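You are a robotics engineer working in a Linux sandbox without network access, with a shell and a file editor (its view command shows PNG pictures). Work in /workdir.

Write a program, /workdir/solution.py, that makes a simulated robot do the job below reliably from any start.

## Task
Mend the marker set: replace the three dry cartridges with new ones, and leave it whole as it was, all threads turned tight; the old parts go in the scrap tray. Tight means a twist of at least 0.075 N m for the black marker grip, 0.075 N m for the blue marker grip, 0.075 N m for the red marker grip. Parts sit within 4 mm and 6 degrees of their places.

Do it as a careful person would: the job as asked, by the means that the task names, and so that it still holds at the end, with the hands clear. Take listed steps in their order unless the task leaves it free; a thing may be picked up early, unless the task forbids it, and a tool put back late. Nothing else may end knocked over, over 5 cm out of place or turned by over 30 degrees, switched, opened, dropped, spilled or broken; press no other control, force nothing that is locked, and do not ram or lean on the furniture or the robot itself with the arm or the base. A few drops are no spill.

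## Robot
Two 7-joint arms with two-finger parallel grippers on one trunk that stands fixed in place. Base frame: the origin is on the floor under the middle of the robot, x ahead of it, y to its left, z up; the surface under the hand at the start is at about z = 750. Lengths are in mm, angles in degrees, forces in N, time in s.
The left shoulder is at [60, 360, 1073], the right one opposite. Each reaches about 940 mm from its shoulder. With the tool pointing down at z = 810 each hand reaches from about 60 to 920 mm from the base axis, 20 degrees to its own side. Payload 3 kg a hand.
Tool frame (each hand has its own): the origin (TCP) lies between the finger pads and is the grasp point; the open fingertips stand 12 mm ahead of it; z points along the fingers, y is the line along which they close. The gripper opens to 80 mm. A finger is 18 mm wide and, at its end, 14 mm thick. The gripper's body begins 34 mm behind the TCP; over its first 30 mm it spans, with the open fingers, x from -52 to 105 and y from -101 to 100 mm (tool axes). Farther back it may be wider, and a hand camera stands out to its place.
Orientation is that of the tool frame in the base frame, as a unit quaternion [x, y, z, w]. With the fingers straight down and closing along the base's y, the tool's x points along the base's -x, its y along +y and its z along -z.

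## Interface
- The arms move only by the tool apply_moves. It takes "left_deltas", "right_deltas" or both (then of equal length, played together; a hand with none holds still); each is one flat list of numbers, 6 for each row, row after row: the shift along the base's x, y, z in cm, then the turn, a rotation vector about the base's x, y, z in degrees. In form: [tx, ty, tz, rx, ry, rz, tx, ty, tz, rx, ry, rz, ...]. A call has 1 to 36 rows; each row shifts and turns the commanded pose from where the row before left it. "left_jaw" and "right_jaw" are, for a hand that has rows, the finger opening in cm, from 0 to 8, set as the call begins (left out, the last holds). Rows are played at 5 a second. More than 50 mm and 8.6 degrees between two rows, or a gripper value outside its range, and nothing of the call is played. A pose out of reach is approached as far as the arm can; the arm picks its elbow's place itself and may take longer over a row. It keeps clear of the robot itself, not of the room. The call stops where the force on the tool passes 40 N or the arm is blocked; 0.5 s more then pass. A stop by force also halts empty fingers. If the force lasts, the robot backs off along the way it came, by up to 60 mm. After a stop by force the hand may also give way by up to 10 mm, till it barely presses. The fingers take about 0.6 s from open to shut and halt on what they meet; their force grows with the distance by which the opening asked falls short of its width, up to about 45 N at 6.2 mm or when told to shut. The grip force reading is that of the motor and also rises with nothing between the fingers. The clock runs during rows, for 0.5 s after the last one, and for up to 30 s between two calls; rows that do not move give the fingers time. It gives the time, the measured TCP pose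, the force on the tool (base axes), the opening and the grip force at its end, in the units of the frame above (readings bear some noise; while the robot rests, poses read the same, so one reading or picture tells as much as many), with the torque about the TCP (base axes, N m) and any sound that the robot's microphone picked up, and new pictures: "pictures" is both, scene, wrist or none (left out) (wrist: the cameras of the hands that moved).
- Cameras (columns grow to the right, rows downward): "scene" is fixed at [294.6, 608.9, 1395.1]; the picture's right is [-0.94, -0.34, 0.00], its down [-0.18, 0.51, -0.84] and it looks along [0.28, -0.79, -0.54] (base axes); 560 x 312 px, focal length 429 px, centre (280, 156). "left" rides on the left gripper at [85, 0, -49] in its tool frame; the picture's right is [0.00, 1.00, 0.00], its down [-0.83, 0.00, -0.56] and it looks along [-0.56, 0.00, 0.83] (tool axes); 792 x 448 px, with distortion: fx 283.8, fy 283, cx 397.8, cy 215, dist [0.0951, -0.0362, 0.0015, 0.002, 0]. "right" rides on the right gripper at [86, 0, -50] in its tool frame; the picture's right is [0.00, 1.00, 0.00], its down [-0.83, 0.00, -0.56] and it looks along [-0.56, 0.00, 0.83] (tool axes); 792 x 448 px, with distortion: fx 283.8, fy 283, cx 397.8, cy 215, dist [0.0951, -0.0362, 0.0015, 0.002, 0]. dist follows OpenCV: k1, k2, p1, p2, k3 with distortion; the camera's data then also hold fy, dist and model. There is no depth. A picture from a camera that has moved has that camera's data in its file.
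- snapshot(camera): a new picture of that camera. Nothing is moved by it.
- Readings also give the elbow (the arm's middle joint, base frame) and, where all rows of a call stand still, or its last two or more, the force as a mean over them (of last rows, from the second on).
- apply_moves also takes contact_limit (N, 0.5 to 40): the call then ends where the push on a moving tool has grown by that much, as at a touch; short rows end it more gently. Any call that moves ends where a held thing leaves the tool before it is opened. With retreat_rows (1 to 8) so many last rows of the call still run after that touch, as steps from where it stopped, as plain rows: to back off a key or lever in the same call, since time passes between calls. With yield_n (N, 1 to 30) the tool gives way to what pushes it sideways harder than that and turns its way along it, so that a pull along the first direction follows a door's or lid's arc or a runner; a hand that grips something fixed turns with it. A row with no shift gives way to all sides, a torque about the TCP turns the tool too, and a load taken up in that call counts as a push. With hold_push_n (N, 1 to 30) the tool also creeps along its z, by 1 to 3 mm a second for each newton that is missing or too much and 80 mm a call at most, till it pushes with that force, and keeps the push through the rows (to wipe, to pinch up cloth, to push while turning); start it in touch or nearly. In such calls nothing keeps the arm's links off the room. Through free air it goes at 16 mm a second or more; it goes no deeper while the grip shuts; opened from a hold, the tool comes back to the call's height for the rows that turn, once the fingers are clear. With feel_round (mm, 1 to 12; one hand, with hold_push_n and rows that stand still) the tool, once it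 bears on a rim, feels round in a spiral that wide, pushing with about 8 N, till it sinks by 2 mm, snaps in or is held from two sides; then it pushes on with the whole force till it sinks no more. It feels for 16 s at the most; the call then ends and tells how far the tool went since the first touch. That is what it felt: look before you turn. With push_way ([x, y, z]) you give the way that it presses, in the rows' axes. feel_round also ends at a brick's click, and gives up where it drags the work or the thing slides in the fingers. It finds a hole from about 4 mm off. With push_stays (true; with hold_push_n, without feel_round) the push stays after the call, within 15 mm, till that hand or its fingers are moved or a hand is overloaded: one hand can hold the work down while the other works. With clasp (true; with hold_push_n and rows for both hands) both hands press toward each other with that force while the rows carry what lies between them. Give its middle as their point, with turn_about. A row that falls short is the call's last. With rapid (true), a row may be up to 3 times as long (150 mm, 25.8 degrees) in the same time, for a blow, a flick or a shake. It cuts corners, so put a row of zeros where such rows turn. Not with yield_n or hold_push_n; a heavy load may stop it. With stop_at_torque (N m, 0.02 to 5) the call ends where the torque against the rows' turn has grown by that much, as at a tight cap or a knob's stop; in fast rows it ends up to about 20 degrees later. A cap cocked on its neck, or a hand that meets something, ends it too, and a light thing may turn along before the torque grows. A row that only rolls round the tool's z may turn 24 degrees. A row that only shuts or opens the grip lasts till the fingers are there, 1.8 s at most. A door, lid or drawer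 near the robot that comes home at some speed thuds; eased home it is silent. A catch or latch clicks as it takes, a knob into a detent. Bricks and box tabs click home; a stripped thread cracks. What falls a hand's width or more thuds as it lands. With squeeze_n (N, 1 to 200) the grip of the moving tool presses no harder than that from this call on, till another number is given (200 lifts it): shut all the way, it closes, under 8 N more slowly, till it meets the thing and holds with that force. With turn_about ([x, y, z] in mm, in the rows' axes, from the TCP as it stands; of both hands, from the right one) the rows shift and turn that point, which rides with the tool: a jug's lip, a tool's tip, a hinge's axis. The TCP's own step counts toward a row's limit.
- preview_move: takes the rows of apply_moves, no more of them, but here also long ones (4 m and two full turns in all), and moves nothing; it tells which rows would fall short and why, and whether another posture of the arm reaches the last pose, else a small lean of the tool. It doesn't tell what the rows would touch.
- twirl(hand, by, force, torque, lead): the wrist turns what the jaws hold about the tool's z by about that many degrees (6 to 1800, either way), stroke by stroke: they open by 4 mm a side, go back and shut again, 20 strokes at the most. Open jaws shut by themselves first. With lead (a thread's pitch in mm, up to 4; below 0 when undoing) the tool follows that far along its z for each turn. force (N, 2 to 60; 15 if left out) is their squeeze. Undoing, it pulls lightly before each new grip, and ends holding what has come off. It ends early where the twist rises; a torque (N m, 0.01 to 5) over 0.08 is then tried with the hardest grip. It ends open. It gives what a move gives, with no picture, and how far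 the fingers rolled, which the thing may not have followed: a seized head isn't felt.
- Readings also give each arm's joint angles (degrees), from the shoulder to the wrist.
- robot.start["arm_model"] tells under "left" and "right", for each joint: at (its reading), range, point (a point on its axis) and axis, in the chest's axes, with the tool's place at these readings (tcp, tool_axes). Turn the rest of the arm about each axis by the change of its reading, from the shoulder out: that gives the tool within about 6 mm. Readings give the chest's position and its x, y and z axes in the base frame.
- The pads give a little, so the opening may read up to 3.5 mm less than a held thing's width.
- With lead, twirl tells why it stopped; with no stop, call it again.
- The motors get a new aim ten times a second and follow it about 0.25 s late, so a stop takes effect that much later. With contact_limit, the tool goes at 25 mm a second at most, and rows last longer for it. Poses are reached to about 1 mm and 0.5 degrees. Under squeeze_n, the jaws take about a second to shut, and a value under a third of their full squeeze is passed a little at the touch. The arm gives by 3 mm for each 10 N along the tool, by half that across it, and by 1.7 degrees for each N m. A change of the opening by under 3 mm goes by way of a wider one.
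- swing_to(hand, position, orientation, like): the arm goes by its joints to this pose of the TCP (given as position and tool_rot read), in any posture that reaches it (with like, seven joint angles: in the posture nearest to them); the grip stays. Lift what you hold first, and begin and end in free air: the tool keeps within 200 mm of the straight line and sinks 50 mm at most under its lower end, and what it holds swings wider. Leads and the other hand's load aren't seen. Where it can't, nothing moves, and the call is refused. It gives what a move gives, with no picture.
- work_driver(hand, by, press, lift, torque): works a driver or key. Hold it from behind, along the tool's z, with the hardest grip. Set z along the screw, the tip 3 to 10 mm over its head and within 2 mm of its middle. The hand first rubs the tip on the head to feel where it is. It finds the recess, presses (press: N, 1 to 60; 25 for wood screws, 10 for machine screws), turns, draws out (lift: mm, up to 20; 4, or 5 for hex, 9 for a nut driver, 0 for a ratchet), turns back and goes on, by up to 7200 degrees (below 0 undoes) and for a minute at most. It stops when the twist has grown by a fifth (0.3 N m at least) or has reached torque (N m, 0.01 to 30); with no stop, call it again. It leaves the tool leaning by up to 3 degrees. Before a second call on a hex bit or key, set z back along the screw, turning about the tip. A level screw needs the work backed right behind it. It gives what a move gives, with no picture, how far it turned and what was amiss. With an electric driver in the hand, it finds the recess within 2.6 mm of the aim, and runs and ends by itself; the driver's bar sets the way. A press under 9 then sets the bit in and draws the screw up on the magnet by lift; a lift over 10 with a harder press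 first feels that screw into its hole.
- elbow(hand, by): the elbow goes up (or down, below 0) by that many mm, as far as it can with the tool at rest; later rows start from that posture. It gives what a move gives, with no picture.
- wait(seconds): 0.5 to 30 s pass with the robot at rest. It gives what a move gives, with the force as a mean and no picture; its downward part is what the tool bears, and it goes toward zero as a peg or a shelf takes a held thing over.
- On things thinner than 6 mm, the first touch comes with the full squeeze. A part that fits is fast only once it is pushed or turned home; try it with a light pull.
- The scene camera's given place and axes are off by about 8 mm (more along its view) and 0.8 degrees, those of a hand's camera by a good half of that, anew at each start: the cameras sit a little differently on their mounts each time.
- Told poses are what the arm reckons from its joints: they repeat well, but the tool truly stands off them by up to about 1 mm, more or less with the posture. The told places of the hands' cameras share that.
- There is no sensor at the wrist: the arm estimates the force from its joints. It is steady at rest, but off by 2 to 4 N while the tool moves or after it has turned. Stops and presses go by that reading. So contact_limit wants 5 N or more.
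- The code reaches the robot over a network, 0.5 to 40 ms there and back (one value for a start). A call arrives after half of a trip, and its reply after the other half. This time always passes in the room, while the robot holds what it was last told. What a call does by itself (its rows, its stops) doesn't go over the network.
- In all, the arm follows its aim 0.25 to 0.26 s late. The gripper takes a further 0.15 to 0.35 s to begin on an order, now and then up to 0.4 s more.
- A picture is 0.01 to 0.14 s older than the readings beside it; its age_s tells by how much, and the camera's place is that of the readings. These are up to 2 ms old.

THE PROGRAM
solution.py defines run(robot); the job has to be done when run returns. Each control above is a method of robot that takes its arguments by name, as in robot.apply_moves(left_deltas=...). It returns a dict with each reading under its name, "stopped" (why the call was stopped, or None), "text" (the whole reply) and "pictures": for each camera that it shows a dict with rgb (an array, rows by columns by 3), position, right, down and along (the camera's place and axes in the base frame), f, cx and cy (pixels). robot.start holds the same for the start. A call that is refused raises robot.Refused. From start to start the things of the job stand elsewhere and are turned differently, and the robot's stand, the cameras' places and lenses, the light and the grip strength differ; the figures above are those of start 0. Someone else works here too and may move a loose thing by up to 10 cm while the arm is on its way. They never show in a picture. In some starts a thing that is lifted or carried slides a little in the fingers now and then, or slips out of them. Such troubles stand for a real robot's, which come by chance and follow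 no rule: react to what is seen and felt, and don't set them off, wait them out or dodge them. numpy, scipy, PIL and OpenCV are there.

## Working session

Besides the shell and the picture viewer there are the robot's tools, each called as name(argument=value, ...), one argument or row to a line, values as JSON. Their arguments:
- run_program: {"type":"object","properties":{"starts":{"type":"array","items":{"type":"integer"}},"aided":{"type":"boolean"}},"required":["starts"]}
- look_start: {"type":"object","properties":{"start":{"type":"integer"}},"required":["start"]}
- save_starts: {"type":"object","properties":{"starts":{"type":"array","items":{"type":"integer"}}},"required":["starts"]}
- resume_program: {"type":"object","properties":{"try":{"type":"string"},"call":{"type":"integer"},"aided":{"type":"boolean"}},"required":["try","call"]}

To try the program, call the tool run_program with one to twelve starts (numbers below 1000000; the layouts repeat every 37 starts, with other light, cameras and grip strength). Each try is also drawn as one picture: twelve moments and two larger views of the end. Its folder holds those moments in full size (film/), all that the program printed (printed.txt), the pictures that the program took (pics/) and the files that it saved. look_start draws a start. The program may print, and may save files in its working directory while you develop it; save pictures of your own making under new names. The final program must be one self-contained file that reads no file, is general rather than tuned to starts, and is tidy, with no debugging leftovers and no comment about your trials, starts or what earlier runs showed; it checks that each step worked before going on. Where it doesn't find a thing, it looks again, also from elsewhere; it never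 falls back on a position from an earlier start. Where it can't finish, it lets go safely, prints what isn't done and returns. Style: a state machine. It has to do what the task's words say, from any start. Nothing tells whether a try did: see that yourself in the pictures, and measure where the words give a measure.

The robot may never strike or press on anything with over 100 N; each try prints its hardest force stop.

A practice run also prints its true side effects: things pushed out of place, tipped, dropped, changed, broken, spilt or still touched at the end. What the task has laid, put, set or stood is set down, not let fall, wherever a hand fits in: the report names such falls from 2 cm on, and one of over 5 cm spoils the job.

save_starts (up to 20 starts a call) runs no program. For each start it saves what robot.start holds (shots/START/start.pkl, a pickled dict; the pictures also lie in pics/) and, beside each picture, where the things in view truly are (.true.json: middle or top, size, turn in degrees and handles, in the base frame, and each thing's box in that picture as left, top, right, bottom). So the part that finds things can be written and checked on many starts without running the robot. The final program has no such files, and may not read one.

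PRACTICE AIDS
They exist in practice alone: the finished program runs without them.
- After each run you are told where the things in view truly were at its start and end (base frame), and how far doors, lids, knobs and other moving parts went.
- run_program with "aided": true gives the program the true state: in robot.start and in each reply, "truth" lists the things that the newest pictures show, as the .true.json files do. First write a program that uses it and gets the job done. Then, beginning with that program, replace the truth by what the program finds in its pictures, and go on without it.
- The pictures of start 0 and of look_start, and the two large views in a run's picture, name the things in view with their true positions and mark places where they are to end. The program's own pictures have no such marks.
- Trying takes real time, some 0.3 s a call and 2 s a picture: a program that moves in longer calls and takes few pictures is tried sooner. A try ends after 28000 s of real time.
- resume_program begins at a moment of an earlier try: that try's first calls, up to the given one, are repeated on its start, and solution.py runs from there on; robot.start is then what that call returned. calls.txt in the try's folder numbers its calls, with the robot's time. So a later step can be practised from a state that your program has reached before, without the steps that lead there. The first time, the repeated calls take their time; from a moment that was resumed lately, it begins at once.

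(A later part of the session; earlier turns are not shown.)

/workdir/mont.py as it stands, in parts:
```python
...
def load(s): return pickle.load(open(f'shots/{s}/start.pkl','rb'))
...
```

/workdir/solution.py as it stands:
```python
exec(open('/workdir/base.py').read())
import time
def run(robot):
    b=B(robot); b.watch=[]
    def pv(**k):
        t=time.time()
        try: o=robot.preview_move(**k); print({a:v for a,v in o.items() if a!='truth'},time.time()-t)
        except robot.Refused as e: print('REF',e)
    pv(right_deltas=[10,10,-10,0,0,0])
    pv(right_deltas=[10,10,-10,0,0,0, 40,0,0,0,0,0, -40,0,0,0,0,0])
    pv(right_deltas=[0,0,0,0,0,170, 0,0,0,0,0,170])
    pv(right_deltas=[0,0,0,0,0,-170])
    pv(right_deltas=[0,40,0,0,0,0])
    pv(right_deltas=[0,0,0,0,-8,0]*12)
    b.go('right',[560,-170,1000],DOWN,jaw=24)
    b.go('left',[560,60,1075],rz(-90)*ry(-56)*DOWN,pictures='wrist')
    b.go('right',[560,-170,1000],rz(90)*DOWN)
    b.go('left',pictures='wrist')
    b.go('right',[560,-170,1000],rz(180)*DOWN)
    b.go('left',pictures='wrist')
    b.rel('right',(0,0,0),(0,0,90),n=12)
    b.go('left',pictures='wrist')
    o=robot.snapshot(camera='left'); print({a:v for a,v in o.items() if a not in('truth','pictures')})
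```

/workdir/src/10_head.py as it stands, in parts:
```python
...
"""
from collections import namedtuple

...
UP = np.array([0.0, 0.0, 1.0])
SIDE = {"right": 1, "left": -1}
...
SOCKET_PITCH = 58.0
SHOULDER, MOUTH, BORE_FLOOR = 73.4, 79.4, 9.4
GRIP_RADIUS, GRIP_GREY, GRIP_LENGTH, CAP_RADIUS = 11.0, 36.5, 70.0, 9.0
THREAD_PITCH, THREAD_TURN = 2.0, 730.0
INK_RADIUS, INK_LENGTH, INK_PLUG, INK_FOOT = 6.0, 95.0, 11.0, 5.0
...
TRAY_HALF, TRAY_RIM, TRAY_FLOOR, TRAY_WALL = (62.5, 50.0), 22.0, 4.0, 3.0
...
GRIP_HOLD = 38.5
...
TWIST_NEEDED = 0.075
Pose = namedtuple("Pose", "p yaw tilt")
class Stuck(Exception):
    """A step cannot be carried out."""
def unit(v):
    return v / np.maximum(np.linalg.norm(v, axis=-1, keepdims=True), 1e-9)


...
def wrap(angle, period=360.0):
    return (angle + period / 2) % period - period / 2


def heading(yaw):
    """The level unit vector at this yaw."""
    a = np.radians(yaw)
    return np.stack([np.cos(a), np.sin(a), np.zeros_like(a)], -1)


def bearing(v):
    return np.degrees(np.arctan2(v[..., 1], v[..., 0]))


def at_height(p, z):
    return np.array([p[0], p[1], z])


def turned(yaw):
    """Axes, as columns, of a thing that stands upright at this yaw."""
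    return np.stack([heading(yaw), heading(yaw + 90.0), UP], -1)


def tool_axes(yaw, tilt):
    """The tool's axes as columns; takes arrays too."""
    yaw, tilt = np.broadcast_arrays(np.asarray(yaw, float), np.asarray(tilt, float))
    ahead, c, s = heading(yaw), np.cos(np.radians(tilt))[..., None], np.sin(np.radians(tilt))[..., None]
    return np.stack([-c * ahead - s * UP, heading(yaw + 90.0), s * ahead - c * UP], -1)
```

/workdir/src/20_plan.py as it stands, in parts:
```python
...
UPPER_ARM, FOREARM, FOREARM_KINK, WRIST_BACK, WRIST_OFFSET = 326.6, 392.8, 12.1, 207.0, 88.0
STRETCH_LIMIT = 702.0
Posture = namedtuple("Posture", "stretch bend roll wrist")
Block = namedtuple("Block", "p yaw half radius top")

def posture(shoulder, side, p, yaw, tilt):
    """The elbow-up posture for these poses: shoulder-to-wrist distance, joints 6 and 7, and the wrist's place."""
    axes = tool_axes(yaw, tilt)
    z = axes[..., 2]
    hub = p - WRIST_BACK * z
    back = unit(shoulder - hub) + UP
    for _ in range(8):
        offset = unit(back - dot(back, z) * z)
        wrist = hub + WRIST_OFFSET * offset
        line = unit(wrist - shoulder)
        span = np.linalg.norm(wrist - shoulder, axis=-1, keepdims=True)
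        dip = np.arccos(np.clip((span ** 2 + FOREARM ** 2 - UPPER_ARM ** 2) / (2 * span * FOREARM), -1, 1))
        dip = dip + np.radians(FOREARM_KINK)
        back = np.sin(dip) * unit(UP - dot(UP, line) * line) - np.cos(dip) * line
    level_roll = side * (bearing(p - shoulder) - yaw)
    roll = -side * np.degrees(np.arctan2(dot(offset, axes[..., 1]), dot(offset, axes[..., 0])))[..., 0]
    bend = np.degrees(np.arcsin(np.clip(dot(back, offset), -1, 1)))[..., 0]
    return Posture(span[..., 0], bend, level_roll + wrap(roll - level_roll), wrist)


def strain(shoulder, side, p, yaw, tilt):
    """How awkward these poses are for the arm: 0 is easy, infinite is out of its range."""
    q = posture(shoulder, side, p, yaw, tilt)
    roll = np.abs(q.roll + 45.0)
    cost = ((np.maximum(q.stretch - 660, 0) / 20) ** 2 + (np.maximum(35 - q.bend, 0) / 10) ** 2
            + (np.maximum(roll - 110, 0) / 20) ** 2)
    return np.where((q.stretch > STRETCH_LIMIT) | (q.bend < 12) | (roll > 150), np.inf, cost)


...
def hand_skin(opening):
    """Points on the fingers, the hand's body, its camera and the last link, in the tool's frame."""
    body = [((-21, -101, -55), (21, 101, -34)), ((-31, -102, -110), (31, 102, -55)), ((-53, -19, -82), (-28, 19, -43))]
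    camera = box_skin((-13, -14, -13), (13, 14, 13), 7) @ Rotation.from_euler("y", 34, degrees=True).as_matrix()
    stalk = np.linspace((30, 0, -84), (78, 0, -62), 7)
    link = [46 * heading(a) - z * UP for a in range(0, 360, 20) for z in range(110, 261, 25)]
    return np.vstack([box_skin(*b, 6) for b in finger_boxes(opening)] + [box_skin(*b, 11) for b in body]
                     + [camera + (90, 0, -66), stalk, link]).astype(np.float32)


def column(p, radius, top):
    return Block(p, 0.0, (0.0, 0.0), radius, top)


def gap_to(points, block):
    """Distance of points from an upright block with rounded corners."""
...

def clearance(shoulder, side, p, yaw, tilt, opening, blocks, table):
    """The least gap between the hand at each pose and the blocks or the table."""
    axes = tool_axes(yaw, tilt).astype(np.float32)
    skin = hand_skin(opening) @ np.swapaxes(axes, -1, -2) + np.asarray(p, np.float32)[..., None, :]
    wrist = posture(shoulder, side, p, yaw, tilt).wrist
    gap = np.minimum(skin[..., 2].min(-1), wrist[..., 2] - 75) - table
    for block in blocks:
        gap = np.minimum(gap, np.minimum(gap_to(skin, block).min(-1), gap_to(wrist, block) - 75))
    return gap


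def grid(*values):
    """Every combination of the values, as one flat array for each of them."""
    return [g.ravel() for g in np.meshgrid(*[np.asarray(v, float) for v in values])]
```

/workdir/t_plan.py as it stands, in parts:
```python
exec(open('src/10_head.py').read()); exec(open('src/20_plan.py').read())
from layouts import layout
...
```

```bash
cd /workdir && cat > src/30_arm.py <<'EOF'


# ------------------------------------------------------------------------------------------------------------ the arms

ROW_SHIFT, ROW_TURN, ROW_ROLL, MAX_ROWS = 35.0, 8.0, 15.0, 36


def between(a, b, share):
    return Pose(*(u + share * (v - u) for u, v in zip(a, b)))


def raised(pose, by):
    return pose._replace(p=pose.p + by * UP)


def steps_along(start, path, shift=ROW_SHIFT):
    """The path cut into poses that lie one row apart."""
    poses = []
    for goal in path:
        swing, tip = goal.yaw - start.yaw, goal.tilt - start.tilt
        way = np.linalg.norm(goal.p - start.p)
        only_rolls = max(abs(start.tilt), abs(goal.tilt)) < 1.5 and way < 4
        count = int(np.ceil(max(way / shift, np.hypot(swing, tip) / (ROW_ROLL if only_rolls else ROW_TURN), 1)))
        poses += [between(start, goal, (k + 1) / count) for k in range(count)]
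        start = goal
    return poses


def stacked(poses):
    return Pose(*(np.array(column) for column in zip(*poses)))


class Arm:
    """One arm with its gripper and camera."""

    def __init__(self, robot, name):
        start = robot.start
        self.robot, self.name, self.side = robot, name, SIDE[name]
        self.shoulder = start["chest position"] + start["arm_model"][name]["point"][0] @ np.array(start["chest axes"])
        self.home = Pose(np.array([380.0, -420.0 * self.side, 1100.0]), 0.0, 0.0)
        self.opening = 80.0
        self.camera_error = np.zeros(6)
        self.read(start)
        self.aim = self.pose, self.axes

    def read(self, reply):
        self.reply = reply
        p = np.array(reply[f"{self.name}_position"], float)
        self.axes = Rotation.from_quat(reply[f"{self.name}_tool_rot"]).as_matrix()
        rough_yaw = bearing(p - self.shoulder) - self.side * reply[f"{self.name}_joint angles"][6]
        yaw = rough_yaw + wrap(bearing(self.axes[:, 1]) - 90.0 - rough_yaw)
        self.pose = Pose(p, yaw, np.degrees(np.arctan2(self.axes[:, 2] @ heading(yaw), -self.axes[2, 2])))
        self.width = reply[f"{self.name}_grip_width"]

    def strain(self, pose):
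        return strain(self.shoulder, self.side, *pose)

    def clearance(self, pose, opening, blocks, table):
        return clearance(self.shoulder, self.side, *pose, opening, blocks, table)

    @staticmethod
    def rows(pose, axes, poses):
        rows = []
        for goal in poses:
            goal_axes = tool_axes(goal.yaw, goal.tilt)
            turn = Rotation.from_matrix(goal_axes @ axes.T).as_rotvec(degrees=True)
            rows += [float(v) for v in (*(goal.p - pose.p) / 10, *turn)]
            pose, axes = goal, goal_axes
        return rows

    def send(self, rows, **options):
        self.read(self.robot.apply_moves(**{f"{self.name}_deltas": rows, f"{self.name}_jaw": self.opening / 10}, **options))
        return not self.reply["stopped"]

    def move(self, *path, shift=ROW_SHIFT, loaded=False, **options):
        """Follows the path; False if the move was stopped.  A loaded hand gives way, so it goes on from its aim."""
        pose, axes = self.aim if loaded else (self.pose, self.axes)
        poses = steps_along(pose, path, shift)
        for first in range(0, len(poses), MAX_ROWS):
            part = poses[first:first + MAX_ROWS]
            if not self.send(self.rows(pose, axes, part), **options):
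                self.aim = self.pose, self.axes
                return False
            pose, axes = self.aim = part[-1], tool_axes(part[-1].yaw, part[-1].tilt)
        return True

    def can_follow(self, path):
        poses = steps_along(self.pose, path)
        poses = poses[:-1][::len(poses) // (MAX_ROWS - 1) + 1] + poses[-1:]
        reply = self.robot.preview_move(**{f"{self.name}_deltas": self.rows(self.pose, self.axes, poses)})
        return "every row is in reach" in reply["text"]

    def feel(self, goal, shift=6.0):
        """Goes to the goal by touch; False if something is in the way.  A touch counts when it repeats."""
        origin, touched = self.pose, None
        for attempt in range(6):
            if self.move(goal, shift=shift, loaded=attempt > 0, contact_limit=5 + attempt // 2):
                return True
            if touched is not None and np.linalg.norm(self.pose.p - touched) < 1.2:
                break
            touched, shift = self.pose.p, 2.0
            self.move(between(self.pose, origin, min(1.0, 3.0 / max(np.linalg.norm(touched - origin.p), 0.1))))
        return False

    def open(self, opening):
        self.opening = opening
        self.send([0.0] * 12)

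    def shut(self, force):
        self.opening = 0.0
        self.send([0.0] * 24, squeeze_n=force)

    def twist(self):
        """The mean twist about the vertical on the resting tool; only differences at one pose mean anything."""
        readings = []
        for _ in range(6):
            self.read(self.robot.wait(seconds=0.5))
            readings.append(self.reply[f"{self.name}_moment"][2])
        return float(np.mean(readings))

    def look(self):
        self.send([0.0] * 6, pictures="wrist")
        return View(self.reply["pictures"][self.name], self)
EOF
python3 - <<'EOF'
import pickle
s=pickle.load(open('/workdir/shots/0/start.pkl','rb'))
print(type(s['chest position']),type(s['arm_model']['left']['point']),type(s['left_position']))
o=pickle.load(open('/workdir/runs/008_start0/obs_011.pkl','rb'))
print({k:v for k,v in o.items() if k not in('pictures',)})
EOF
```

```text
<class 'list'> <class 'list'> <class 'list'>
{'stopped': None, 'text': "t: 183.4\nleft_position: [500.4, 250.3, 1100.3]\nleft_tool_rot: [-0.002, 1.0, -0.001, 0.0]\nleft_wrist_force: [-1.5, 0.8, -0.7]\nleft_mean force: [-1.36, 1.11, -0.51]\nleft_moment: [-0.35, -0.05, -0.05]\nleft_grip_width: 79.9\nleft_grip_force: 0.0\nleft_joint angles: [8.5, -17.5, 5.1, 133.1, 1.8, 64.3, 12.7]\nleft_elbow: [42.1, 354.8, 1399.0]\nright_position: [579.2, -63.6, 863.7]\nright_tool_rot: [0.498, 0.867, 0.001, -0.003]\nright_wrist_force: [5.5, -1.1, 1.7]\nright_mean force: [5.26, -0.87, 2.0]\nright_moment: [0.18, 0.39, -0.05]\nright_grip_width: 21.8\nright_grip_force: 7.2\nright_joint angles: [34.7, 25.4, -5.1, 116.9, 4.0, 38.1, 86.6]\nright_elbow: [237.1, -247.0, 1323.1]\nright joints allow a turn about the tool's z of: [60.0, -330.0]\nchest position: [-0.0, -0.1, 1073.2]\nchest axes: [[1.0, 0.0, 0.0], [0.0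, 1.0, 0.0], [0.0, 0.0, 1.0]]", 't': 183.4, 'left_position': [500.4, 250.3, 1100.3], 'left_tool_rot': [-0.002, 1.0, -0.001, 0.0], 'left_wrist_force': [-1.5, 0.8, -0.7], 'left_mean force': [-1.36, 1.11, -0.51], 'left_moment': [-0.35, -0.05, -0.05], 'left_grip_width': 79.9, 'left_grip_force': 0.0, 'left_joint angles': [8.5, -17.5, 5.1, 133.1, 1.8, 64.3, 12.7], 'left_elbow': [42.1, 354.8, 1399.0], 'right_position': [579.2, -63.6, 863.7], 'right_tool_rot': [0.498, 0.867, 0.001, -0.003], 'right_wrist_force': [5.5, -1.1, 1.7], 'right_mean force': [5.26, -0.87, 2.0], 'right_moment': [0.18, 0.39, -0.05], 'right_grip_width': 21.8, 'right_grip_force': 7.2, 'right_joint angles': [34.7, 25.4, -5.1, 116.9, 4.0, 38.1, 86.6], 'right_elbow': [237.1, -247.0, 1323.1], "right joints allow a turn about the tool's z of": [60.0, -330.0], 'chest position': [-0.0, -0.1, 1073.2], 'chest axes': [[1.0, 0.0, 0.0], [0.0, 1.0, 0.0], [0.0, 0.0, 1.0]], 'truth': [{'name': 'black marker barrel', 'centre': [579.0, 53.0, 792.0], 'size': [20.0, 24.0, 74.0], 'yaw': -90.0, 'tilt': 0, 'foot_top_z': [755.0, 829.0]}, {'name': 'ink cartridge', 'centre': [692.0, 41.0, 802.0], 'size': [12.0, 12.0, 95.0], 'yaw': -88.0, 'tilt': 0, 'foot_top_z': [755.0, 850.0]}, {'name': 'blue marker barrel', 'centre': [579.0, -5.0, 792.0], 'size': [20.0, 24.0, 74.0], 'yaw': -90.0, 'tilt': 0, 'foot_top_z': [755.0, 829.0]}, {'name': 'ink cartridge', 'centre': [689.0, 127.0, 802.0], 'size': [12.0, 12.0, 95.0], 'yaw': -88.0, 'tilt': 0, 'foot_top_z': [755.0, 850.0]}, {'name': 'red marker barrel', 'centre': [579.0, -63.0, 792.0], 'size': [20.0, 24.0, 74.0], 'yaw': -95.0, 'tilt': 0, 'foot_top_z': [755.0, 829.0]}, {'name': 'ink cartridge', 'centre': [691.0, 84.0, 802.0], 'size': [12.0, 12.0, 95.0], 'yaw': -88.0, 'tilt': 0, 'foot_top_z': [755.0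, 850.0]}, {'name': 'black marker grip', 'centre': [579.0, 53.0, 854.0], 'size': [22.0, 22.0, 61.0], 'yaw': -90.0, 'tilt': 0, 'foot_top_z': [823.0, 884.0]}, {'name': 'black marker cap', 'centre': [579.0, 53.0, 876.0], 'size': [18.0, 18.0, 34.0], 'yaw': -90.0, 'tilt': 0, 'foot_top_z': [860.0, 893.0]}, {'name': 'blue marker grip', 'centre': [579.0, -5.0, 854.0], 'size': [22.0, 22.0, 61.0], 'yaw': -90.0, 'tilt': 0, 'foot_top_z': [823.0, 884.0]}, {'name': 'blue marker cap', 'centre': [579.0, -5.0, 876.0], 'size': [18.0, 18.0, 34.0], 'yaw': -90.0, 'tilt': 0, 'foot_top_z': [860.0, 893.0]}, {'name': 'red marker grip', 'centre': [579.0, -64.0, 857.0], 'size': [22.0, 22.0, 61.0], 'yaw': -11.0, 'tilt': 0, 'foot_top_z': [827.0, 888.0]}, {'name': 'red marker cap', 'centre': [579.0, -64.0, 880.0], 'size': [18.0, 18.0, 34.0], 'yaw': -11.0, 'tilt': 0, 'foot_top_z': [863.0, 897.0]}, {'name': 'dry cartridge', 'centre': [579.0, -64.0, 807.0], 'size': [12.0, 12.0, 95.0], 'yaw': -11.0, 'tilt': 0, 'foot_top_z': [759.0, 854.0]}, {'name': 'scrap tray', 'top': [606.0, -204.0, 754.0], 'size': [119.0, 94.0], 'yaw': -68.0}, {'name': 'refill holder', 'centre': [575.0, -5.0, 767.0], 'size': [180.0, 56.0, 34.0], 'yaw': -90.0, 'tilt': 0, 'foot_top_z': [750.0, 784.0]}, {'name': 'scrap tray', 'centre': [606.0, -204.0, 761.0], 'size': [125.0, 100.0, 22.0], 'yaw': -68.0, 'tilt': 0, 'foot_top_z': [750.0, 772.0]}]}
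```

```bash
cd /workdir && python3 - <<'EOF'
import re
s=open('src/20_plan.py').read()
s=s.replace('''    """How awkward these poses are for the arm: 0 is easy, infinite is out of its range."""
    q = posture(shoulder, side, p, yaw, tilt)
    roll = np.abs(q.roll + 45.0)
    cost = ((np.maximum(q.stretch - 660, 0) / 20) ** 2 + (np.maximum(35 - q.bend, 0) / 10) ** 2
            + (np.maximum(roll - 110, 0) / 20) ** 2)
    return np.where((q.stretch > STRETCH_LIMIT) | (q.bend < 12) | (roll > 150), np.inf, cost)
''','''    """How awkward these poses are for the arm: 0 is easy, HOPELESS is out of its range."""
    q = posture(shoulder, side, p, yaw, tilt)
    roll = np.abs(q.roll + 45.0)
    awkward = excess(q.stretch, 660, 20) + excess(35, q.bend, 10) + excess(roll, 100, 15)
    return awkward + excess(q.stretch, STRETCH_LIMIT, 0.8) + excess(12, q.bend, 1) + excess(roll, 145, 1)
''')
s=s.replace('''def posture(''','''def excess(value, limit, scale):
    """A cost that is 0 up to the limit and 1 at one scale beyond it."""
    return (np.maximum(value - limit, 0) / scale) ** 2


def posture(''',1)
s=s.replace('''STRETCH_LIMIT = 702.0
''','''STRETCH_LIMIT, HOPELESS = 700.0, 100.0
''')
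s=s.replace('''def clearance(shoulder, side, p, yaw, tilt, opening, blocks, table):
    """The least gap between the hand at each pose and the blocks or the table."""
    axes = tool_axes(yaw, tilt).astype(np.float32)
    skin = hand_skin(opening) @ np.swapaxes(axes, -1, -2) + np.asarray(p, np.float32)[..., None, :]
''','''def clearance(shoulder, side, p, yaw, tilt, skin, blocks, table):
    """The least gap between the hand's skin at each pose and the blocks or the table."""
    axes = tool_axes(yaw, tilt).astype(np.float32)
    skin = skin.astype(np.float32) @ np.swapaxes(axes, -1, -2) + np.asarray(p, np.float32)[..., None, :]
''')
s=s.replace('''[camera + (90, 0, -66), stalk, link]).astype(np.float32)''','''[camera + (90, 0, -66), stalk, link])''')
open('src/20_plan.py','w').write(s)
s=open('src/30_arm.py').read()
s=s.replace('''    def clearance(self, pose, opening, blocks, table):
        return clearance(self.shoulder, self.side, *pose, opening, blocks, table)''','''    def clearance(self, pose, skin, blocks, table):
        return clearance(self.shoulder, self.side, *pose, skin, blocks, table)''')
s=s.replace('''        self.read(self.robot.apply_moves(**{f"{self.name}_deltas": rows, f"{self.name}_jaw": self.opening / 10}, **options))
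''','''        if opening is not None:
            options[f"{self.name}_jaw"] = opening / 10
        self.read(self.robot.apply_moves(**{f"{self.name}_deltas": rows}, **options))
''').replace("def send(self, rows, **options):","def send(self, rows, opening=None, **options):")
s=s.replace('''        self.opening = opening
        self.send([0.0] * 12)''','''        self.send([0.0] * 18, opening)''').replace('''        self.opening = 0.0
        self.send([0.0] * 24, squeeze_n=force)''','''        self.send([0.0] * 24, 0.0, squeeze_n=force)''').replace('''        self.opening = 80.0
''','')
open('src/30_arm.py','w').write(s)
EOF
cat > src/50_bench.py <<'EOF'


# ---------------------------------------------------------------------------------------------- what is on the table

Spot = namedtuple("Spot", "p yaw")
Hold = namedtuple("Hold", "foot axis")


class Stick:
    """A marker's grip with its cap, or a cartridge: a round thing with a foot and an axis."""

    def __init__(self, kind, colour):
        self.kind, self.colour = kind, colour
        self.name = f"{colour} {kind}" + (" cartridge" if kind != "grip" else "")
        self.length, self.radius, self.hold = ((GRIP_LENGTH, GRIP_RADIUS, GRIP_HOLD) if kind == "grip"
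                                               else (INK_LENGTH, INK_RADIUS, INK_HOLD))
        self.place = "block" if kind == "new" else "barrel"
        self.foot, self.axis = None, UP

    @property
    def upright(self):
        return self.axis[2] > 0.95

    def block(self, trim=0.0):
        if self.upright:
            return column(self.foot, self.radius, self.foot[2] + self.length - trim)
        middle = self.foot + self.axis * self.length / 2
        return Block(middle, bearing(self.axis), (self.length / 2 * np.hypot(*self.axis[:2]), 0.0), self.radius,
                     middle[2] + self.length / 2 * abs(self.axis[2]) + self.radius)


class Marker:
    def __init__(self, colour):
        self.colour, self.socket, self.tight = colour, 0.0, False
        self.grip, self.dry, self.new = (Stick(kind, colour) for kind in ("grip", "dry", "new"))


class Bench:
    """Where everything was last seen."""

    def __init__(self):
        self.table = TABLE_GUESS
        self.holder = self.tray = self.ink_block = None
        self.markers = [Marker(colour) for colour in COLOURS]
        self.sticks = [stick for m in self.markers for stick in (m.grip, m.dry, m.new)]

    def by_holder(self, ahead, left, up=0.0):
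        return at_height(self.holder.p, self.table) + turned(self.holder.yaw) @ (ahead, left, up)

    def seat(self, marker, stick):
        """Where the stick's foot is when it is home in its marker."""
        return self.by_holder(0.0, marker.socket, SHOULDER if stick.kind == "grip" else BORE_FLOOR)

    def settle_sticks(self):
        for marker in self.markers:
            for stick in (marker.grip, marker.dry, marker.new):
                if stick.place == "barrel":
                    stick.foot, stick.axis = self.seat(marker, stick), UP

    def blocks(self, skip=(), trim=0.0):
        """Everything that a hand must keep clear of.  Upright grips count as lower by trim."""
        found = [Block(self.by_holder(HOLDER_SHIFT, 0.0), self.holder.yaw, HOLDER_HALF, 0.0, self.table + HOLDER_TOP)]
        for marker in self.markers:
            socket = self.by_holder(0.0, marker.socket)
            found += [column(socket, 12.0, self.table + SHOULDER), column(socket, 8.5, self.table + MOUTH)]
        found += [stick.block(trim * (stick.kind == "grip")) for stick in self.sticks
                  if stick not in skip and stick.place != "hand" and stick.foot is not None]
        if self.ink_block is not None:
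            found.append(Block(*self.ink_block, BLOCK_HALF, 0.0, self.table + BLOCK_TOP))
        if self.tray is not None:
            axes, (a, b), wall = turned(self.tray.yaw), TRAY_HALF, TRAY_WALL / 2
            for sign in (1, -1):
                for offset, half in (((sign * (a - wall), 0, 0), (wall, b)), ((0, sign * (b - wall), 0), (a, wall))):
                    found.append(Block(self.tray.p + axes @ offset, self.tray.yaw, half, 0.0, self.table + TRAY_RIM))
        return found
EOF
```

```text
(no output)
```

```bash
cd /workdir && cat > src/60_choice.py <<'EOF'


# ------------------------------------------------------------------------------------------- choosing poses and routes

YAWS = np.arange(-100.0, 241.0, 10.0)
GRIP_OPENING, INK_OPENING, LET_GO_OPENING = 33.0, 27.0, 20.0
HALF_STROKE = 110.0
Choice = namedtuple("Choice", "cost arm pose")


def held_at(stick, angle):
    """The hold of a stick that is upright when the hand's tilt equals the angle."""
    axis = -np.array([np.sin(np.radians(angle)), 0.0, np.cos(np.radians(angle))])
    return Hold(-stick.hold * axis, axis)


def angle_of(hold):
    return np.degrees(np.arctan2(-hold.axis[0], -hold.axis[2]))


def pose_for(hold, foot, yaw, lean=0.0):
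    """The pose that brings the held stick's foot there, its top leaning away from the camera's side by lean."""
    tilt = angle_of(hold) - lean + np.zeros_like(yaw)
    return Pose(foot - tool_axes(yaw, tilt) @ hold.foot, yaw, tilt)


def stick_skin(stick, hold):
    across = np.cross(hold.axis, (0.0, 1.0, 0.0))
    ring = [stick.radius * (c * across + s * np.array([0.0, 1.0, 0.0])) for c, s, _ in heading(np.arange(0, 360, 45))]
    return np.array([hold.foot + along * hold.axis + r for along in np.linspace(0, stick.length, 9) for r in ring])


def best_of(choices):
    return min(choices, key=lambda choice: choice.cost)


class Planner:
    """Picks the hand and the pose for each step: within easy reach and clear of everything else."""

    def __init__(self, bench, arms):
        self.bench, self.arms = bench, arms

    def cheapest(self, arm, poses, opening, blocks, lift, extra=0.0, floor=0.0):
        """The best of these poses for a hand that comes down on it from lift above."""
        cost = np.maximum(arm.strain(poses), arm.strain(raised(poses, lift))) + extra
        near = np.flatnonzero(cost < HOPELESS)
        if len(near):
            gap = arm.clearance(Pose(*(v[near] for v in poses)), hand_skin(opening), blocks, self.bench.table + floor)
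            cost[near] += excess(12, gap, 4) + excess(4, gap, 0.25)
        best = np.argmin(cost)
        return Choice(cost[best], arm, Pose(*(v[best] for v in poses)))

    def grasp(self, arm, stick, angle):
        """The best way for this arm to grip the stick at this angle."""
        grip = stick.kind == "grip"
        blocks = self.bench.blocks(skip=[stick], trim=8.0 * grip)
        p = stick.foot + stick.hold * stick.axis
        yaw = arm.side * YAWS
        poses = Pose(np.tile(p, (len(yaw), 1)), yaw, np.full(len(yaw), float(angle)))
        return self.cheapest(arm, poses, GRIP_OPENING if grip else INK_OPENING, blocks, 100.0)

    def seating(self, arm, marker, stick, hold):
        """The best pose that puts the held stick into or onto its marker."""
        grip = stick.kind == "grip"
        poses = pose_for(hold, self.bench.seat(marker, stick), arm.side * YAWS)
        blocks = self.bench.blocks(skip=[stick] + [marker.new, marker.dry] * grip, trim=8.0 * grip)
        return self.cheapest(arm, poses, GRIP_OPENING if grip else LET_GO_OPENING, blocks, 50.0 if grip else 100.0)

    def screwing(self, arm, marker):
        """The upright pose in the middle of the wrist's range, over the marker."""
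        p = self.bench.seat(marker, marker.grip) + GRIP_HOLD * UP
        pose = Pose(p, bearing(p - arm.shoulder) + 45.0 * arm.side, 0.0)
        return Choice(float(arm.strain(raised(pose, 60.0))) + np.linalg.norm(p - arm.shoulder) / 1000, arm, pose)

    def parking(self, arm, marker, hold):
        """The best place to stand the grip, on the strip of table before the holder."""
        bench = self.bench
        ahead, left, yaw = grid((-60, -64, -68), np.arange(-136, 113, 8), np.arange(-30, 31, 15) + bench.holder.yaw)
        feet = bench.by_holder(0.0, 0.0) + np.stack([ahead, left, 0 * left], -1) @ turned(bench.holder.yaw).T
        extra = excess(ahead, -68, 10)[::-1] * 0 + ((ahead + 60) / 8) ** 2 + ((left - 1.4 * marker.socket) / 30) ** 2
        for other in bench.sticks:
            if other.place == "table":
                extra += excess(66, gap_to(feet, other.block()) + other.radius, 3)
        return self.cheapest(arm, pose_for(hold, feet, yaw), GRIP_OPENING,
                             bench.blocks(skip=[marker.grip], trim=8.0), 120.0, extra)

    def scrapping(self, arm, stick, hold):
        """The best pose that lays the held cartridge in the tray, its foot on the floor and its top a little above."""
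        tray, way = self.bench.tray, np.sign(angle_of(hold))
        turn, slope, lane = grid(np.arange(-360, 361, 15), (14, 18, 22, 30, 45), np.arange(-27, 28, 9))
        yaw = wrap(tray.yaw, 180.0) + turn
        along, across = np.abs(heading(turn)[:, :2]).T
        room = np.array(TRAY_HALF) - TRAY_WALL - 5.0
        fits = ((INK_LENGTH / 2 * along + INK_RADIUS * across < room[0])
                & (np.abs(lane) + INK_LENGTH / 2 * across + INK_RADIUS * along < room[1]))
        yaw, slope, lane = yaw[fits], slope[fits], lane[fits]
        middle = at_height(tray.p, self.bench.table + TRAY_FLOOR + INK_RADIUS) + lane[:, None] * heading(tray.yaw + 90.0)
        half = way * heading(yaw) * INK_LENGTH / 2
        extra = ((slope - 14) / 5) ** 2 + ((27 - np.abs(lane)) / 27) ** 2
        for other in self.bench.sticks:
            if other.place == "tray":
                gaps = [gap_to(middle + share * half, other.block()) for share in np.linspace(-1, 1, 7)]
                extra += excess(14, np.maximum(np.min(gaps, axis=0), 0), 4)
        poses = pose_for(hold, middle - half + 1.5 * UP, yaw, way * (90.0 - slope))
        return self.cheapest(arm, poses, LET_GO_OPENING, self.bench.blocks(skip=[stick]), 110.0, extra)

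    def fetching(self, stick, angles, setting_down):
        """The best grasp, counting what it then costs to set the stick down."""
        choices = []
        for arm in self.arms:
            for angle, extra in angles:
                grasp = self.grasp(arm, stick, angle)
                if grasp.cost < HOPELESS:
                    grasp = grasp._replace(cost=grasp.cost + extra + setting_down(arm, held_at(stick, angle)).cost)
                choices.append(grasp)
        return best_of(choices)

    def routes(self, arm, goal, skin):
        """Ways to the goal, best first: up, across above everything, and down."""
        here, blocks, found = arm.pose, self.bench.blocks() if self.bench.holder else [], []
        inward = unit(at_height(arm.shoulder - (here.p + goal.p) / 2, 0.0))
        for pull, straighten in ((0, False), (70, False), (0, True), (70, True), (150, True)):
            for height in self.bench.table + np.arange(130.0, 400.0, 15.0):
                first = here._replace(p=at_height(here.p, max(here.p[2], height)))
                last = goal._replace(p=at_height(goal.p, max(goal.p[2], height)))
                if straighten:
                    via = [Pose(end.p + pull * inward, end.yaw, 0.0) for end in (first, last)]
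                else:
                    via = [raised(between(first, last, 0.5), 0.0)._replace(p=(first.p + last.p) / 2 + pull * inward)]
                crossing = stacked([first] + steps_along(first, via + [last], 20.0))
                if arm.clearance(crossing, skin, blocks, self.bench.table + INK_FOOT + INK_LENGTH).min() > 12.0:
                    path = [first, *via, last, goal]
                    poses = steps_along(here, path)
                    found.append((arm.strain(stacked(poses)).max() + 0.15 * len(poses), path))
                    break
        return [path for _, path in sorted(found, key=lambda route: route[0])]
EOF
cat > src/70_job.py <<'EOF'


# ------------------------------------------------------------------------------------------------------------- the job

GRIP_SQUEEZE, INK_SQUEEZE = 26.0, 22.0
SCRAP_ANGLES = ((-70, 0.0), (-62, 0.0), (-54, 0.5), (-46, 1.0), (25, 1.0), (32, 0.5), (40, 0.0), (48, 0.0))
INK_ANGLES = tuple((angle, (angle / 25) ** 2) for angle in range(0, 46, 5))


class State(Enum):
    SURVEY, CHOOSE, UNSCREW, PARK, PULL, SCRAP, FETCH, INSERT, PICK, FIT, TIGHTEN, RECOVER, INSPECT, END = range(14)


class Dropped(Exception):
    """What the hand carried is gone."""


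class Job:
    def __init__(self, robot):
        self.robot = robot
        self.arms = [Arm(robot, name) for name in SIDE]
        self.bench = Bench()
        self.eyes = Eyes(self.bench)
        self.plan = Planner(self.bench, self.arms)
        self.arm = self.marker = self.stick = self.hold = None

    def run(self):
        state = State.SURVEY
        while state is not State.END:
            try:
                state = getattr(self, state.name.lower())()
            except Dropped:
                state = State.RECOVER
        self.withdraw()

    # ---- moves that all states share

    def use(self, arm):
        """Makes this the working arm, with the other one out of the way."""
        for other in self.arms:
            if other is not arm and np.linalg.norm(other.pose.p - other.home.p) > 20:
                self.arm = other
                self.travel(other.home)
        self.arm = arm

    def check_load(self):
        if self.hold is not None and self.arm.width < 2 * self.stick.radius - 5.0:
            raise Dropped

    def move(self, *path, **options):
        arrived = self.arm.move(*path, **options)
        self.check_load()
        return arrived

    def feel(self, goal, **options):
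        arrived = self.arm.feel(goal, **options)
        self.check_load()
        return arrived

    def travel(self, goal, opening=None):
        arm = self.arm
        skin = hand_skin(max(arm.width, opening or 0.0))
        if self.hold is not None:
            skin = np.vstack([skin, stick_skin(self.stick, self.hold)])
        for _ in range(3):
            path = next((route for route in self.plan.routes(arm, goal, skin) if arm.can_follow(route)), None)
            if path is None:
                break
            if self.move(*path) and np.linalg.norm(arm.pose.p - goal.p) < 5.0:
                if opening is not None and abs(opening - arm.width) > 3.0:
                    arm.open(opening)
                return
        raise Stuck(f"the {arm.name} hand finds no way to {np.round(goal.p)}")

    def above(self, pose, by):
        return pose._replace(p=at_height(pose.p, max(pose.p[2] + by, self.bench.table + 135.0)))

    def take(self, stick, choose, squeeze):
        """Grips the stick, after a look from just above it; plans anew if it has been moved."""
        grip = stick.kind == "grip"
        for _ in range(5):
            choice = choose()
            if choice.cost > 3 * HOPELESS:
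                break
            self.use(choice.arm)
            expected = stick.foot + stick.hold * stick.axis
            hover = self.above(choice.pose, 58.0 if grip else 45.0)
            self.travel(hover, GRIP_OPENING if grip else INK_OPENING)
            self.find(stick)
            shift = stick.foot + stick.hold * stick.axis - expected
            if np.linalg.norm(shift) > 6.0 or np.linalg.norm(self.arm.pose.p - hover.p) > 6.0:
                continue
            grasp = choice.pose._replace(p=choice.pose.p + shift)
            self.move(raised(grasp, 50.0 if grip else 28.0))
            if self.feel(grasp, shift=10.0):
                self.arm.shut(squeeze)
                if abs(self.arm.width - 2 * stick.radius + 0.8) < 2.8:
                    self.stick, self.hold = stick, held_at(stick, grasp.tilt)
                    return
                self.arm.open(GRIP_OPENING if grip else INK_OPENING)
            self.move(hover)
        raise Stuck(f"the {stick.name} cannot be gripped")

    def let_go(self, opening, place):
        arm, stick = self.arm, self.stick
        stick.foot, stick.axis, stick.place = arm.pose.p + arm.axes @ self.hold.foot, arm.axes @ self.hold.axis, place
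        self.hold = None
        arm.open(opening)

    def find(self, stick):
        if not self.eyes.see_stick(self.arm.look(), stick):
            raise Stuck(f"the {stick.name} is not to be seen")

    # ---- the states

    def survey(self):
        """Finds the markers, learns how each hand's camera sits, and finds the cartridges and the tray."""
        first = [View(self.robot.start["pictures"][arm.name], arm) for arm in self.arms]
        self.eyes.search_holder(first)
        views = []
        for arm in self.arms:
            self.use(arm)
            own = []
            for ahead, left, up, yaw, tilt in ((-75, -30, 185, 0, 30), (-25, -75, 190, -25, 0), (-30, -20, 190, 85, 0),
                                               (-55, -45, 190, 185, 0)):
                p = self.bench.by_holder(ahead, arm.side * left, up)
                self.travel(Pose(p, arm.side * yaw, tilt))
                own.append(arm.look())
            self.eyes.calibrate(arm, own)
            views += own
        self.eyes.search_loose(first + views)
        return State.CHOOSE

    def choose(self):
        """All grips come off first, so that the hands have room; they go back on last."""
        steps = ((State.UNSCREW, lambda m: m.grip.place == "barrel" and m.new.place != "barrel"),
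                 (State.PULL, lambda m: m.dry.place != "tray"),
                 (State.FETCH, lambda m: m.new.place != "barrel"),
                 (State.TIGHTEN, lambda m: m.grip.place == "barrel" and not m.tight),
                 (State.PICK, lambda m: m.grip.place != "barrel"))
        for state, is_due in steps:
            for self.marker in self.bench.markers:
                if is_due(self.marker):
                    return state
        return State.INSPECT

    def screw_pose(self, way):
        """The start of a stroke: way is 1 to undo the grip and -1 to tighten it."""
        choice = best_of(self.plan.screwing(arm, self.marker) for arm in self.arms)
        return choice._replace(pose=choice.pose._replace(yaw=choice.pose.yaw - way * HALF_STROKE))

    def stroke(self, start, way, squeeze, rise):
        """Goes back to the stroke's start with open fingers, grips, and turns; returns the pose at its end."""
        arm = self.arm
        if abs(arm.pose.yaw - start.yaw) > 5.0:
            arm.open(GRIP_OPENING)
            arm.move(start)
        if arm.width > 2 * GRIP_RADIUS + 3.0:
            arm.shut(squeeze)
        end = raised(start, rise)._replace(yaw=start.yaw + 2 * way * HALF_STROKE)
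        if abs(arm.width - 2 * GRIP_RADIUS) > 4.0 or not arm.move(end, loaded=True):
            raise Stuck(f"the {self.marker.grip.name} cannot be turned")
        return end

    def unscrew(self):
        arm, grip = self.arm, self.marker.grip
        self.take(grip, lambda: self.screw_pose(1), 40.0)
        arm, self.hold = self.arm, None
        start, rise = arm.aim[0], 0.0
        for strokes in (4, 2, 2):
            for _ in range(strokes):
                step = min(THREAD_PITCH * 2 * HALF_STROKE / 360, THREAD_PITCH * THREAD_TURN / 360 - rise)
                end = self.stroke(raised(start, rise), 1, GRIP_SQUEEZE, step)
                rise += step
            self.hold = held_at(grip, 0.0)
            self.move(raised(end, 18.0), shift=9.0, loaded=True)
            if self.eyes.shows_cartridge(arm.look(), self.marker):
                grip.place = "hand"
                self.move(raised(end, 38.0), shift=10.0)
                return State.PARK
            self.feel(end)
            self.hold = None
        raise Stuck(f"the {grip.name} does not come off")

    def park(self):
        arm, grip = self.arm, self.stick
        choice = self.plan.parking(arm, self.marker, self.hold)
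        self.travel(self.above(choice.pose, 0.0))
        self.hold = self.eyes.see_held(arm.look(), grip, self.hold)
        pose = pose_for(self.hold, choice.pose.p + tool_axes(*choice.pose[1:]) @ held_at(grip, 0).foot, choice.pose.yaw)
        self.move(raised(pose, 14.0))
        if self.feel(raised(pose, -5.0), shift=4.0):
            raise Stuck(f"there is no table under the {grip.name}")
        self.let_go(GRIP_OPENING, "table")
        self.move(self.above(pose, 0.0))
        self.find(grip)
        return State.CHOOSE

    def pull(self):
        dry = self.marker.dry
        self.take(dry, lambda: self.plan.fetching(dry, SCRAP_ANGLES, lambda arm, hold: self.plan.scrapping(arm, dry, hold)),
                  INK_SQUEEZE)
        dry.place = "hand"
        self.move(raised(self.arm.pose, MOUTH - BORE_FLOOR + 15.0), shift=15.0)
        return State.SCRAP

    def scrap(self):
        arm, dry = self.arm, self.stick
        for _ in range(4):
            expected = self.bench.tray
            self.travel(self.above(self.plan.scrapping(arm, dry, self.hold).pose, 120.0))
            view = arm.look()
            self.hold = self.eyes.see_held(view, dry, self.hold)
            self.eyes.see_tray(view)
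            pose = self.plan.scrapping(arm, dry, self.hold).pose
            if np.linalg.norm(self.bench.tray.p - expected.p) < 10.0:
                self.travel(self.above(pose, 120.0))
                self.move(raised(pose, 30.0))
                self.feel(pose)
                self.let_go(LET_GO_OPENING, "tray")
                self.move(self.above(pose, 120.0))
                self.find(dry)
                return State.CHOOSE
        raise Stuck("the tray does not stay in its place")

    def fetch(self):
        marker, new = self.marker, self.marker.new
        self.take(new, lambda: self.plan.fetching(new, INK_ANGLES, lambda arm, hold: self.plan.seating(arm, marker, new, hold)),
                  INK_SQUEEZE)
        new.place = "hand"
        self.move(raised(self.arm.pose, 45.0), shift=15.0)
        return State.INSERT

    def insert(self):
        arm, marker, new = self.arm, self.marker, self.stick
        depth = MOUTH - BORE_FLOOR
        yaw = self.plan.seating(arm, marker, new, self.hold).pose.yaw
        self.travel(raised(pose_for(self.hold, self.bench.seat(marker, new), yaw), depth + 38.0))
        for _ in range(4):
            view = arm.look()
            self.hold = self.eyes.see_held(view, new, self.hold)
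            pose = pose_for(self.hold, self.bench.seat(marker, new), yaw)
            self.move(raised(pose, depth + 8.0))
            arm.look()
            if self.feel(raised(pose, depth - 12.0), shift=3.0) and self.feel(raised(pose, 2.0), shift=10.0):
                self.let_go(LET_GO_OPENING, "barrel")
                self.move(self.above(pose, 45.0))
                self.find(new)
                return State.CHOOSE
            self.move(raised(pose, depth + 20.0))
        raise Stuck(f"the {new.name} does not go into its barrel")

    def pick(self):
        marker, grip = self.marker, self.marker.grip
        self.take(grip, lambda: self.plan.fetching(grip, ((0, 0.0),), lambda arm, hold: self.plan.seating(arm, marker, grip, hold)),
                  GRIP_SQUEEZE)
        grip.place = "hand"
        return State.FIT

    def fit(self):
        arm, marker, grip = self.arm, self.marker, self.stick
        yaw = self.plan.seating(arm, marker, grip, self.hold).pose.yaw
        self.travel(raised(pose_for(self.hold, self.bench.seat(marker, grip), yaw), 55.0))
        for _ in range(4):
            self.hold = self.eyes.see_held(arm.look(), grip, self.hold)
            pose = pose_for(self.hold, self.bench.seat(marker, grip), yaw)
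            self.move(raised(pose, 38.0))
            self.feel(pose, shift=4.0)
            if arm.pose.p[2] - pose.p[2] < 5.5:
                self.let_go(GRIP_OPENING, "barrel")
                self.move(raised(pose, 62.0))
                return State.TIGHTEN
            self.move(raised(pose, 55.0))
        raise Stuck(f"the {grip.name} does not go onto its barrel")

    def tighten(self):
        marker, grip = self.marker, self.marker.grip
        slack = THREAD_PITCH * THREAD_TURN / 360
        grip.foot, grip.axis = self.bench.seat(marker, grip) + slack * UP, UP

        def choose():
            choice = self.screw_pose(-1)
            return choice._replace(pose=choice.pose._replace(p=grip.foot + GRIP_HOLD * grip.axis))

        self.take(grip, choose, GRIP_SQUEEZE)
        arm, self.hold = self.arm, None
        start, sunk = arm.aim[0], 0.0
        for count, squeeze in enumerate((GRIP_SQUEEZE,) * 5 + (35.0, 45.0, 45.0)):
            step = min(THREAD_PITCH * 2 * HALF_STROKE / 360, slack - sunk)
            end = self.stroke(raised(start, -sunk), -1, squeeze, -step)
            sunk += step
            if (count + 1) * 2 * HALF_STROKE > THREAD_TURN:
                loaded = arm.twist()
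                arm.open(GRIP_OPENING)
                twist = loaded - arm.twist()
                print(f"{grip.name}: twist {twist:.2f} N m")
                if twist > 1.6 * TWIST_NEEDED:
                    marker.tight = True
                    self.move(raised(end, 60.0))
                    self.bench.settle_sticks()
                    self.find(grip)
                    return State.CHOOSE
        raise Stuck(f"the {grip.name} does not get tight")

    def recover(self):
        raise Stuck(f"the {self.stick.name} was dropped")

    def inspect(self):
        return State.END

    def withdraw(self):
        self.use(None)


def run(robot):
    Job(robot).run()
EOF
cat > src/dev_truth.py <<'EOF'


class View:
    def __init__(self, picture, arm):
        self.picture, self.arm, self.truth = picture, arm, arm.reply.get("truth")


def t_things(views, name):
    out = {}
    for v in views:
        for t in v.truth:
            if t["name"] == name and "centre" in t:
                out[tuple(t["centre"])] = t
    return list(out.values())


class Eyes:
    def __init__(self, bench):
        self.bench = bench

    def search_holder(self, views):
        b = self.bench
        b.holder = Spot(at_height(t_things(views, "blue marker barrel")[0]["centre"], 750.0), 0.0)
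        for i, m in enumerate(b.markers):
            m.socket = (i - 1) * SOCKET_PITCH
        b.settle_sticks()

    def calibrate(self, arm, views):
        pass

    def search_loose(self, views):
        b = self.bench
        views = views[:2] if len(t_things(views, "ink cartridge")) > 3 else views
        ink = sorted(t_things(views, "ink cartridge"), key=lambda t: t["centre"][1])
        for t, m in zip(ink, (b.markers[2], b.markers[0], b.markers[1])):
            m.new.foot = at_height(t["centre"], 755.0)
        t = t_things(views, "cartridge holder")[-1]
        b.ink_block = Spot(at_height(t["centre"], 750.0), t["yaw"] + 90)
        self.see_tray(*views)

    def see_tray(self, *views):
        ts = t_things(views, "scrap tray")
        if ts:
            t = ts[-1]
            new = Spot(at_height(t["centre"], 750.0), t["yaw"])
            if self.bench.tray is not None and np.linalg.norm(new.p - self.bench.tray.p) > 3:
                print("TRAY MOVED", self.bench.tray, new)
            self.bench.tray = new
        return bool(ts)

    def see_stick(self, view, stick):
        name = {"grip": f"{stick.colour} marker grip", "dry": "dry cartridge", "new": "ink cartridge"}[stick.kind]
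        ts = t_things([view], name)
        mid = stick.foot + stick.axis * (47.5 if stick.kind != "grip" else 30.5)
        if not ts:
            print("not in truth", stick.name)
            return stick.place == "tray"
        if stick.kind == "new" and stick.place == "block":
            hb = t_things([view], "cartridge holder")
            if hb:
                new = Spot(at_height(hb[0]["centre"], 750.0), hb[0]["yaw"] + 90)
                old = self.bench.ink_block
                if np.linalg.norm(new.p - old.p) > 3:
                    print("BLOCK MOVED", old, new)
                    for m in self.bench.markers:
                        if m.new.place == "block":
                            m.new.foot = new.p + turned(new.yaw) @ turned(old.yaw).T @ (m.new.foot - old.p)
                    self.bench.ink_block = new
                    mid = stick.foot + 47.5 * UP
        t = min(ts, key=lambda t: np.linalg.norm(t["centre"] - mid))
        d = np.array(t["centre"]) - mid
        print(f"   see {stick.name} {stick.place} off {np.round(d, 1)} tilt {t['tilt']} yaw {t['yaw']} z {t['foot_top_z']}")
        if t["tilt"] < 10:
            stick.foot, stick.axis = at_height(t["centre"], stick.foot[2] if stick.place == "barrel" else t["foot_top_z"][0]), UP
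            if stick.place == "barrel" and stick.kind != "grip":
                stick.foot[2] = 759.4
        else:
            stick.axis = unit(at_height(stick.axis, 0.0))
            stick.foot = np.array(t["centre"]) - 47.5 * stick.axis
        return True

    def see_held(self, view, stick, hold):
        name = {"grip": f"{stick.colour} marker grip", "dry": "dry cartridge", "new": "ink cartridge"}[stick.kind]
        arm = view.arm
        mid = arm.pose.p + arm.axes @ (hold.foot + hold.axis * (47.5 if stick.kind != "grip" else 30.5))
        ts = t_things([view], name)
        if ts:
            t = min(ts, key=lambda t: np.linalg.norm(t["centre"] - mid))
            d = (np.array(t["centre"]) - mid) @ arm.axes
            print(f"   held {stick.name} off(tool) {np.round(d, 1)} tilt {t['tilt']} expected {np.degrees(np.arccos((arm.axes @ hold.axis)[2])):.0f}")
            if np.linalg.norm(d) > 1.5:
                return hold._replace(foot=hold.foot + d)
        return hold

    def shows_cartridge(self, view, marker):
        t = t_things([view], f"{marker.colour} marker barrel")
        return not t or t[0]["foot_top_z"][0] < 760
EOF
cat > src/dev_log.py <<'EOF'


import pickle as _pickle, time as _time, traceback as _tb, sys as _sys
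np.set_printoptions(precision=1, suppress=True, linewidth=200)


class _Rec:
    def __init__(self, robot):
        self._r, self.start, self.Refused, self.log, self.n = robot, robot.start, robot.Refused, [], 0
        self.t = 0
        self.log.append(("start", {}, self._pack(robot.start), "", 0))

    def _pack(self, o):
        o = dict(o)
        if o.get("pictures"):
            o["pictures"] = {k: dict(p, rgb=cv2.imencode(".png", p["rgb"])[1]) for k, p in o["pictures"].items()}
        return o

    def __getattr__(self, name):
        def call(**k):
            o = getattr(self._r, name)(**k)
            self.n += 1
            f, tags = _sys._getframe(1), []
            while f is not None:
                if isinstance(f.f_locals.get("self"), Job):
                    tags.append(f.f_code.co_name)
                    job = f.f_locals["self"]
                f = f.f_back
            tag = "/".join(t for t in tags[::-1] if t != "run")
            if tags and job.marker is not None:
                tag = job.marker.colour + ":" + tag
            self.log.append((name, k, self._pack(o), tag, self.n))
            self.t = o.get("t", self.t)
            extra = [l for l in o["text"].split("\n") if not l.startswith(("left", "right", "chest", "t:", "stopped", "every row"))]
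            if name == "preview_move":
                if "every row" not in o["text"]:
                    print(f"  #{self.n} {tag} PREVIEW {o['text'][:200]}")
            elif o.get("stopped") or extra:
                h = "left" if "left_deltas" in k else "right"
                st = str(o.get("stopped") or "").replace("the force on the tool changed by as much as was asked; the commanded pose now lies on the row's line, as far along as the tool got", "TOUCH")
                print(f"  #{self.n} t={o.get('t')} {tag} {st[:160]} {extra or ''} p={o.get(h + '_position')} w={o.get(h + '_grip_width')}")
            return o
        return call


_run = run
_REC = []
for _s in State:
    if hasattr(Job, _s.name.lower()) and _s.name != "CHOOSE":
        def _wrap(f, name):
            def g(self):
                print(f"{name} {self.marker.colour if self.marker else ''} #{_REC[0].n} t={_REC[0].t}")
                return f(self)
            g.__name__ = f.__name__
            return g
        setattr(Job, _s.name.lower(), _wrap(getattr(Job, _s.name.lower()), _s.name))


def run(robot):
    rec = _Rec(robot)
    _REC[:] = [rec]
    t0 = _time.time()
    try:
        _run(rec)
    except Exception:
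        print(_tb.format_exc()[-900:])
        try:
            rec.apply_moves(right_deltas=[0] * 12, left_deltas=[0] * 12, pictures="both")
        except Exception as e:
            print(e)
    print(f"calls {rec.n} robot time {rec.t} real {_time.time() - t0:.0f} cpu {_time.process_time():.0f}")
    _pickle.dump(rec.log, open("log.pkl", "wb"))
EOF
sed -i 's/^from collections import namedtuple/from collections import namedtuple\nfrom enum import Enum/' src/10_head.py
cat > build.sh <<'EOF'
#!/bin/bash
# build.sh truth | dev | final
cd /workdir
case $1 in
truth) cat src/10_head.py src/20_plan.py src/30_arm.py src/50_bench.py src/dev_truth.py src/60_choice.py src/70_job.py src/dev_log.py > solution.py;;
dev) cat src/10_head.py src/20_plan.py src/30_arm.py src/40_*.py src/50_bench.py src/55_*.py src/60_choice.py src/70_job.py src/dev_log.py > solution.py;;
final) cat src/10_head.py src/20_plan.py src/30_arm.py src/40_*.py src/50_bench.py src/55_*.py src/60_choice.py src/70_job.py > solution.py;;
esac
python3 -c "import ast;ast.parse(open('solution.py').read())" && wc -l solution.py
EOF
chmod +x build.sh; ./build.sh truth
```

```text
989 solution.py
```

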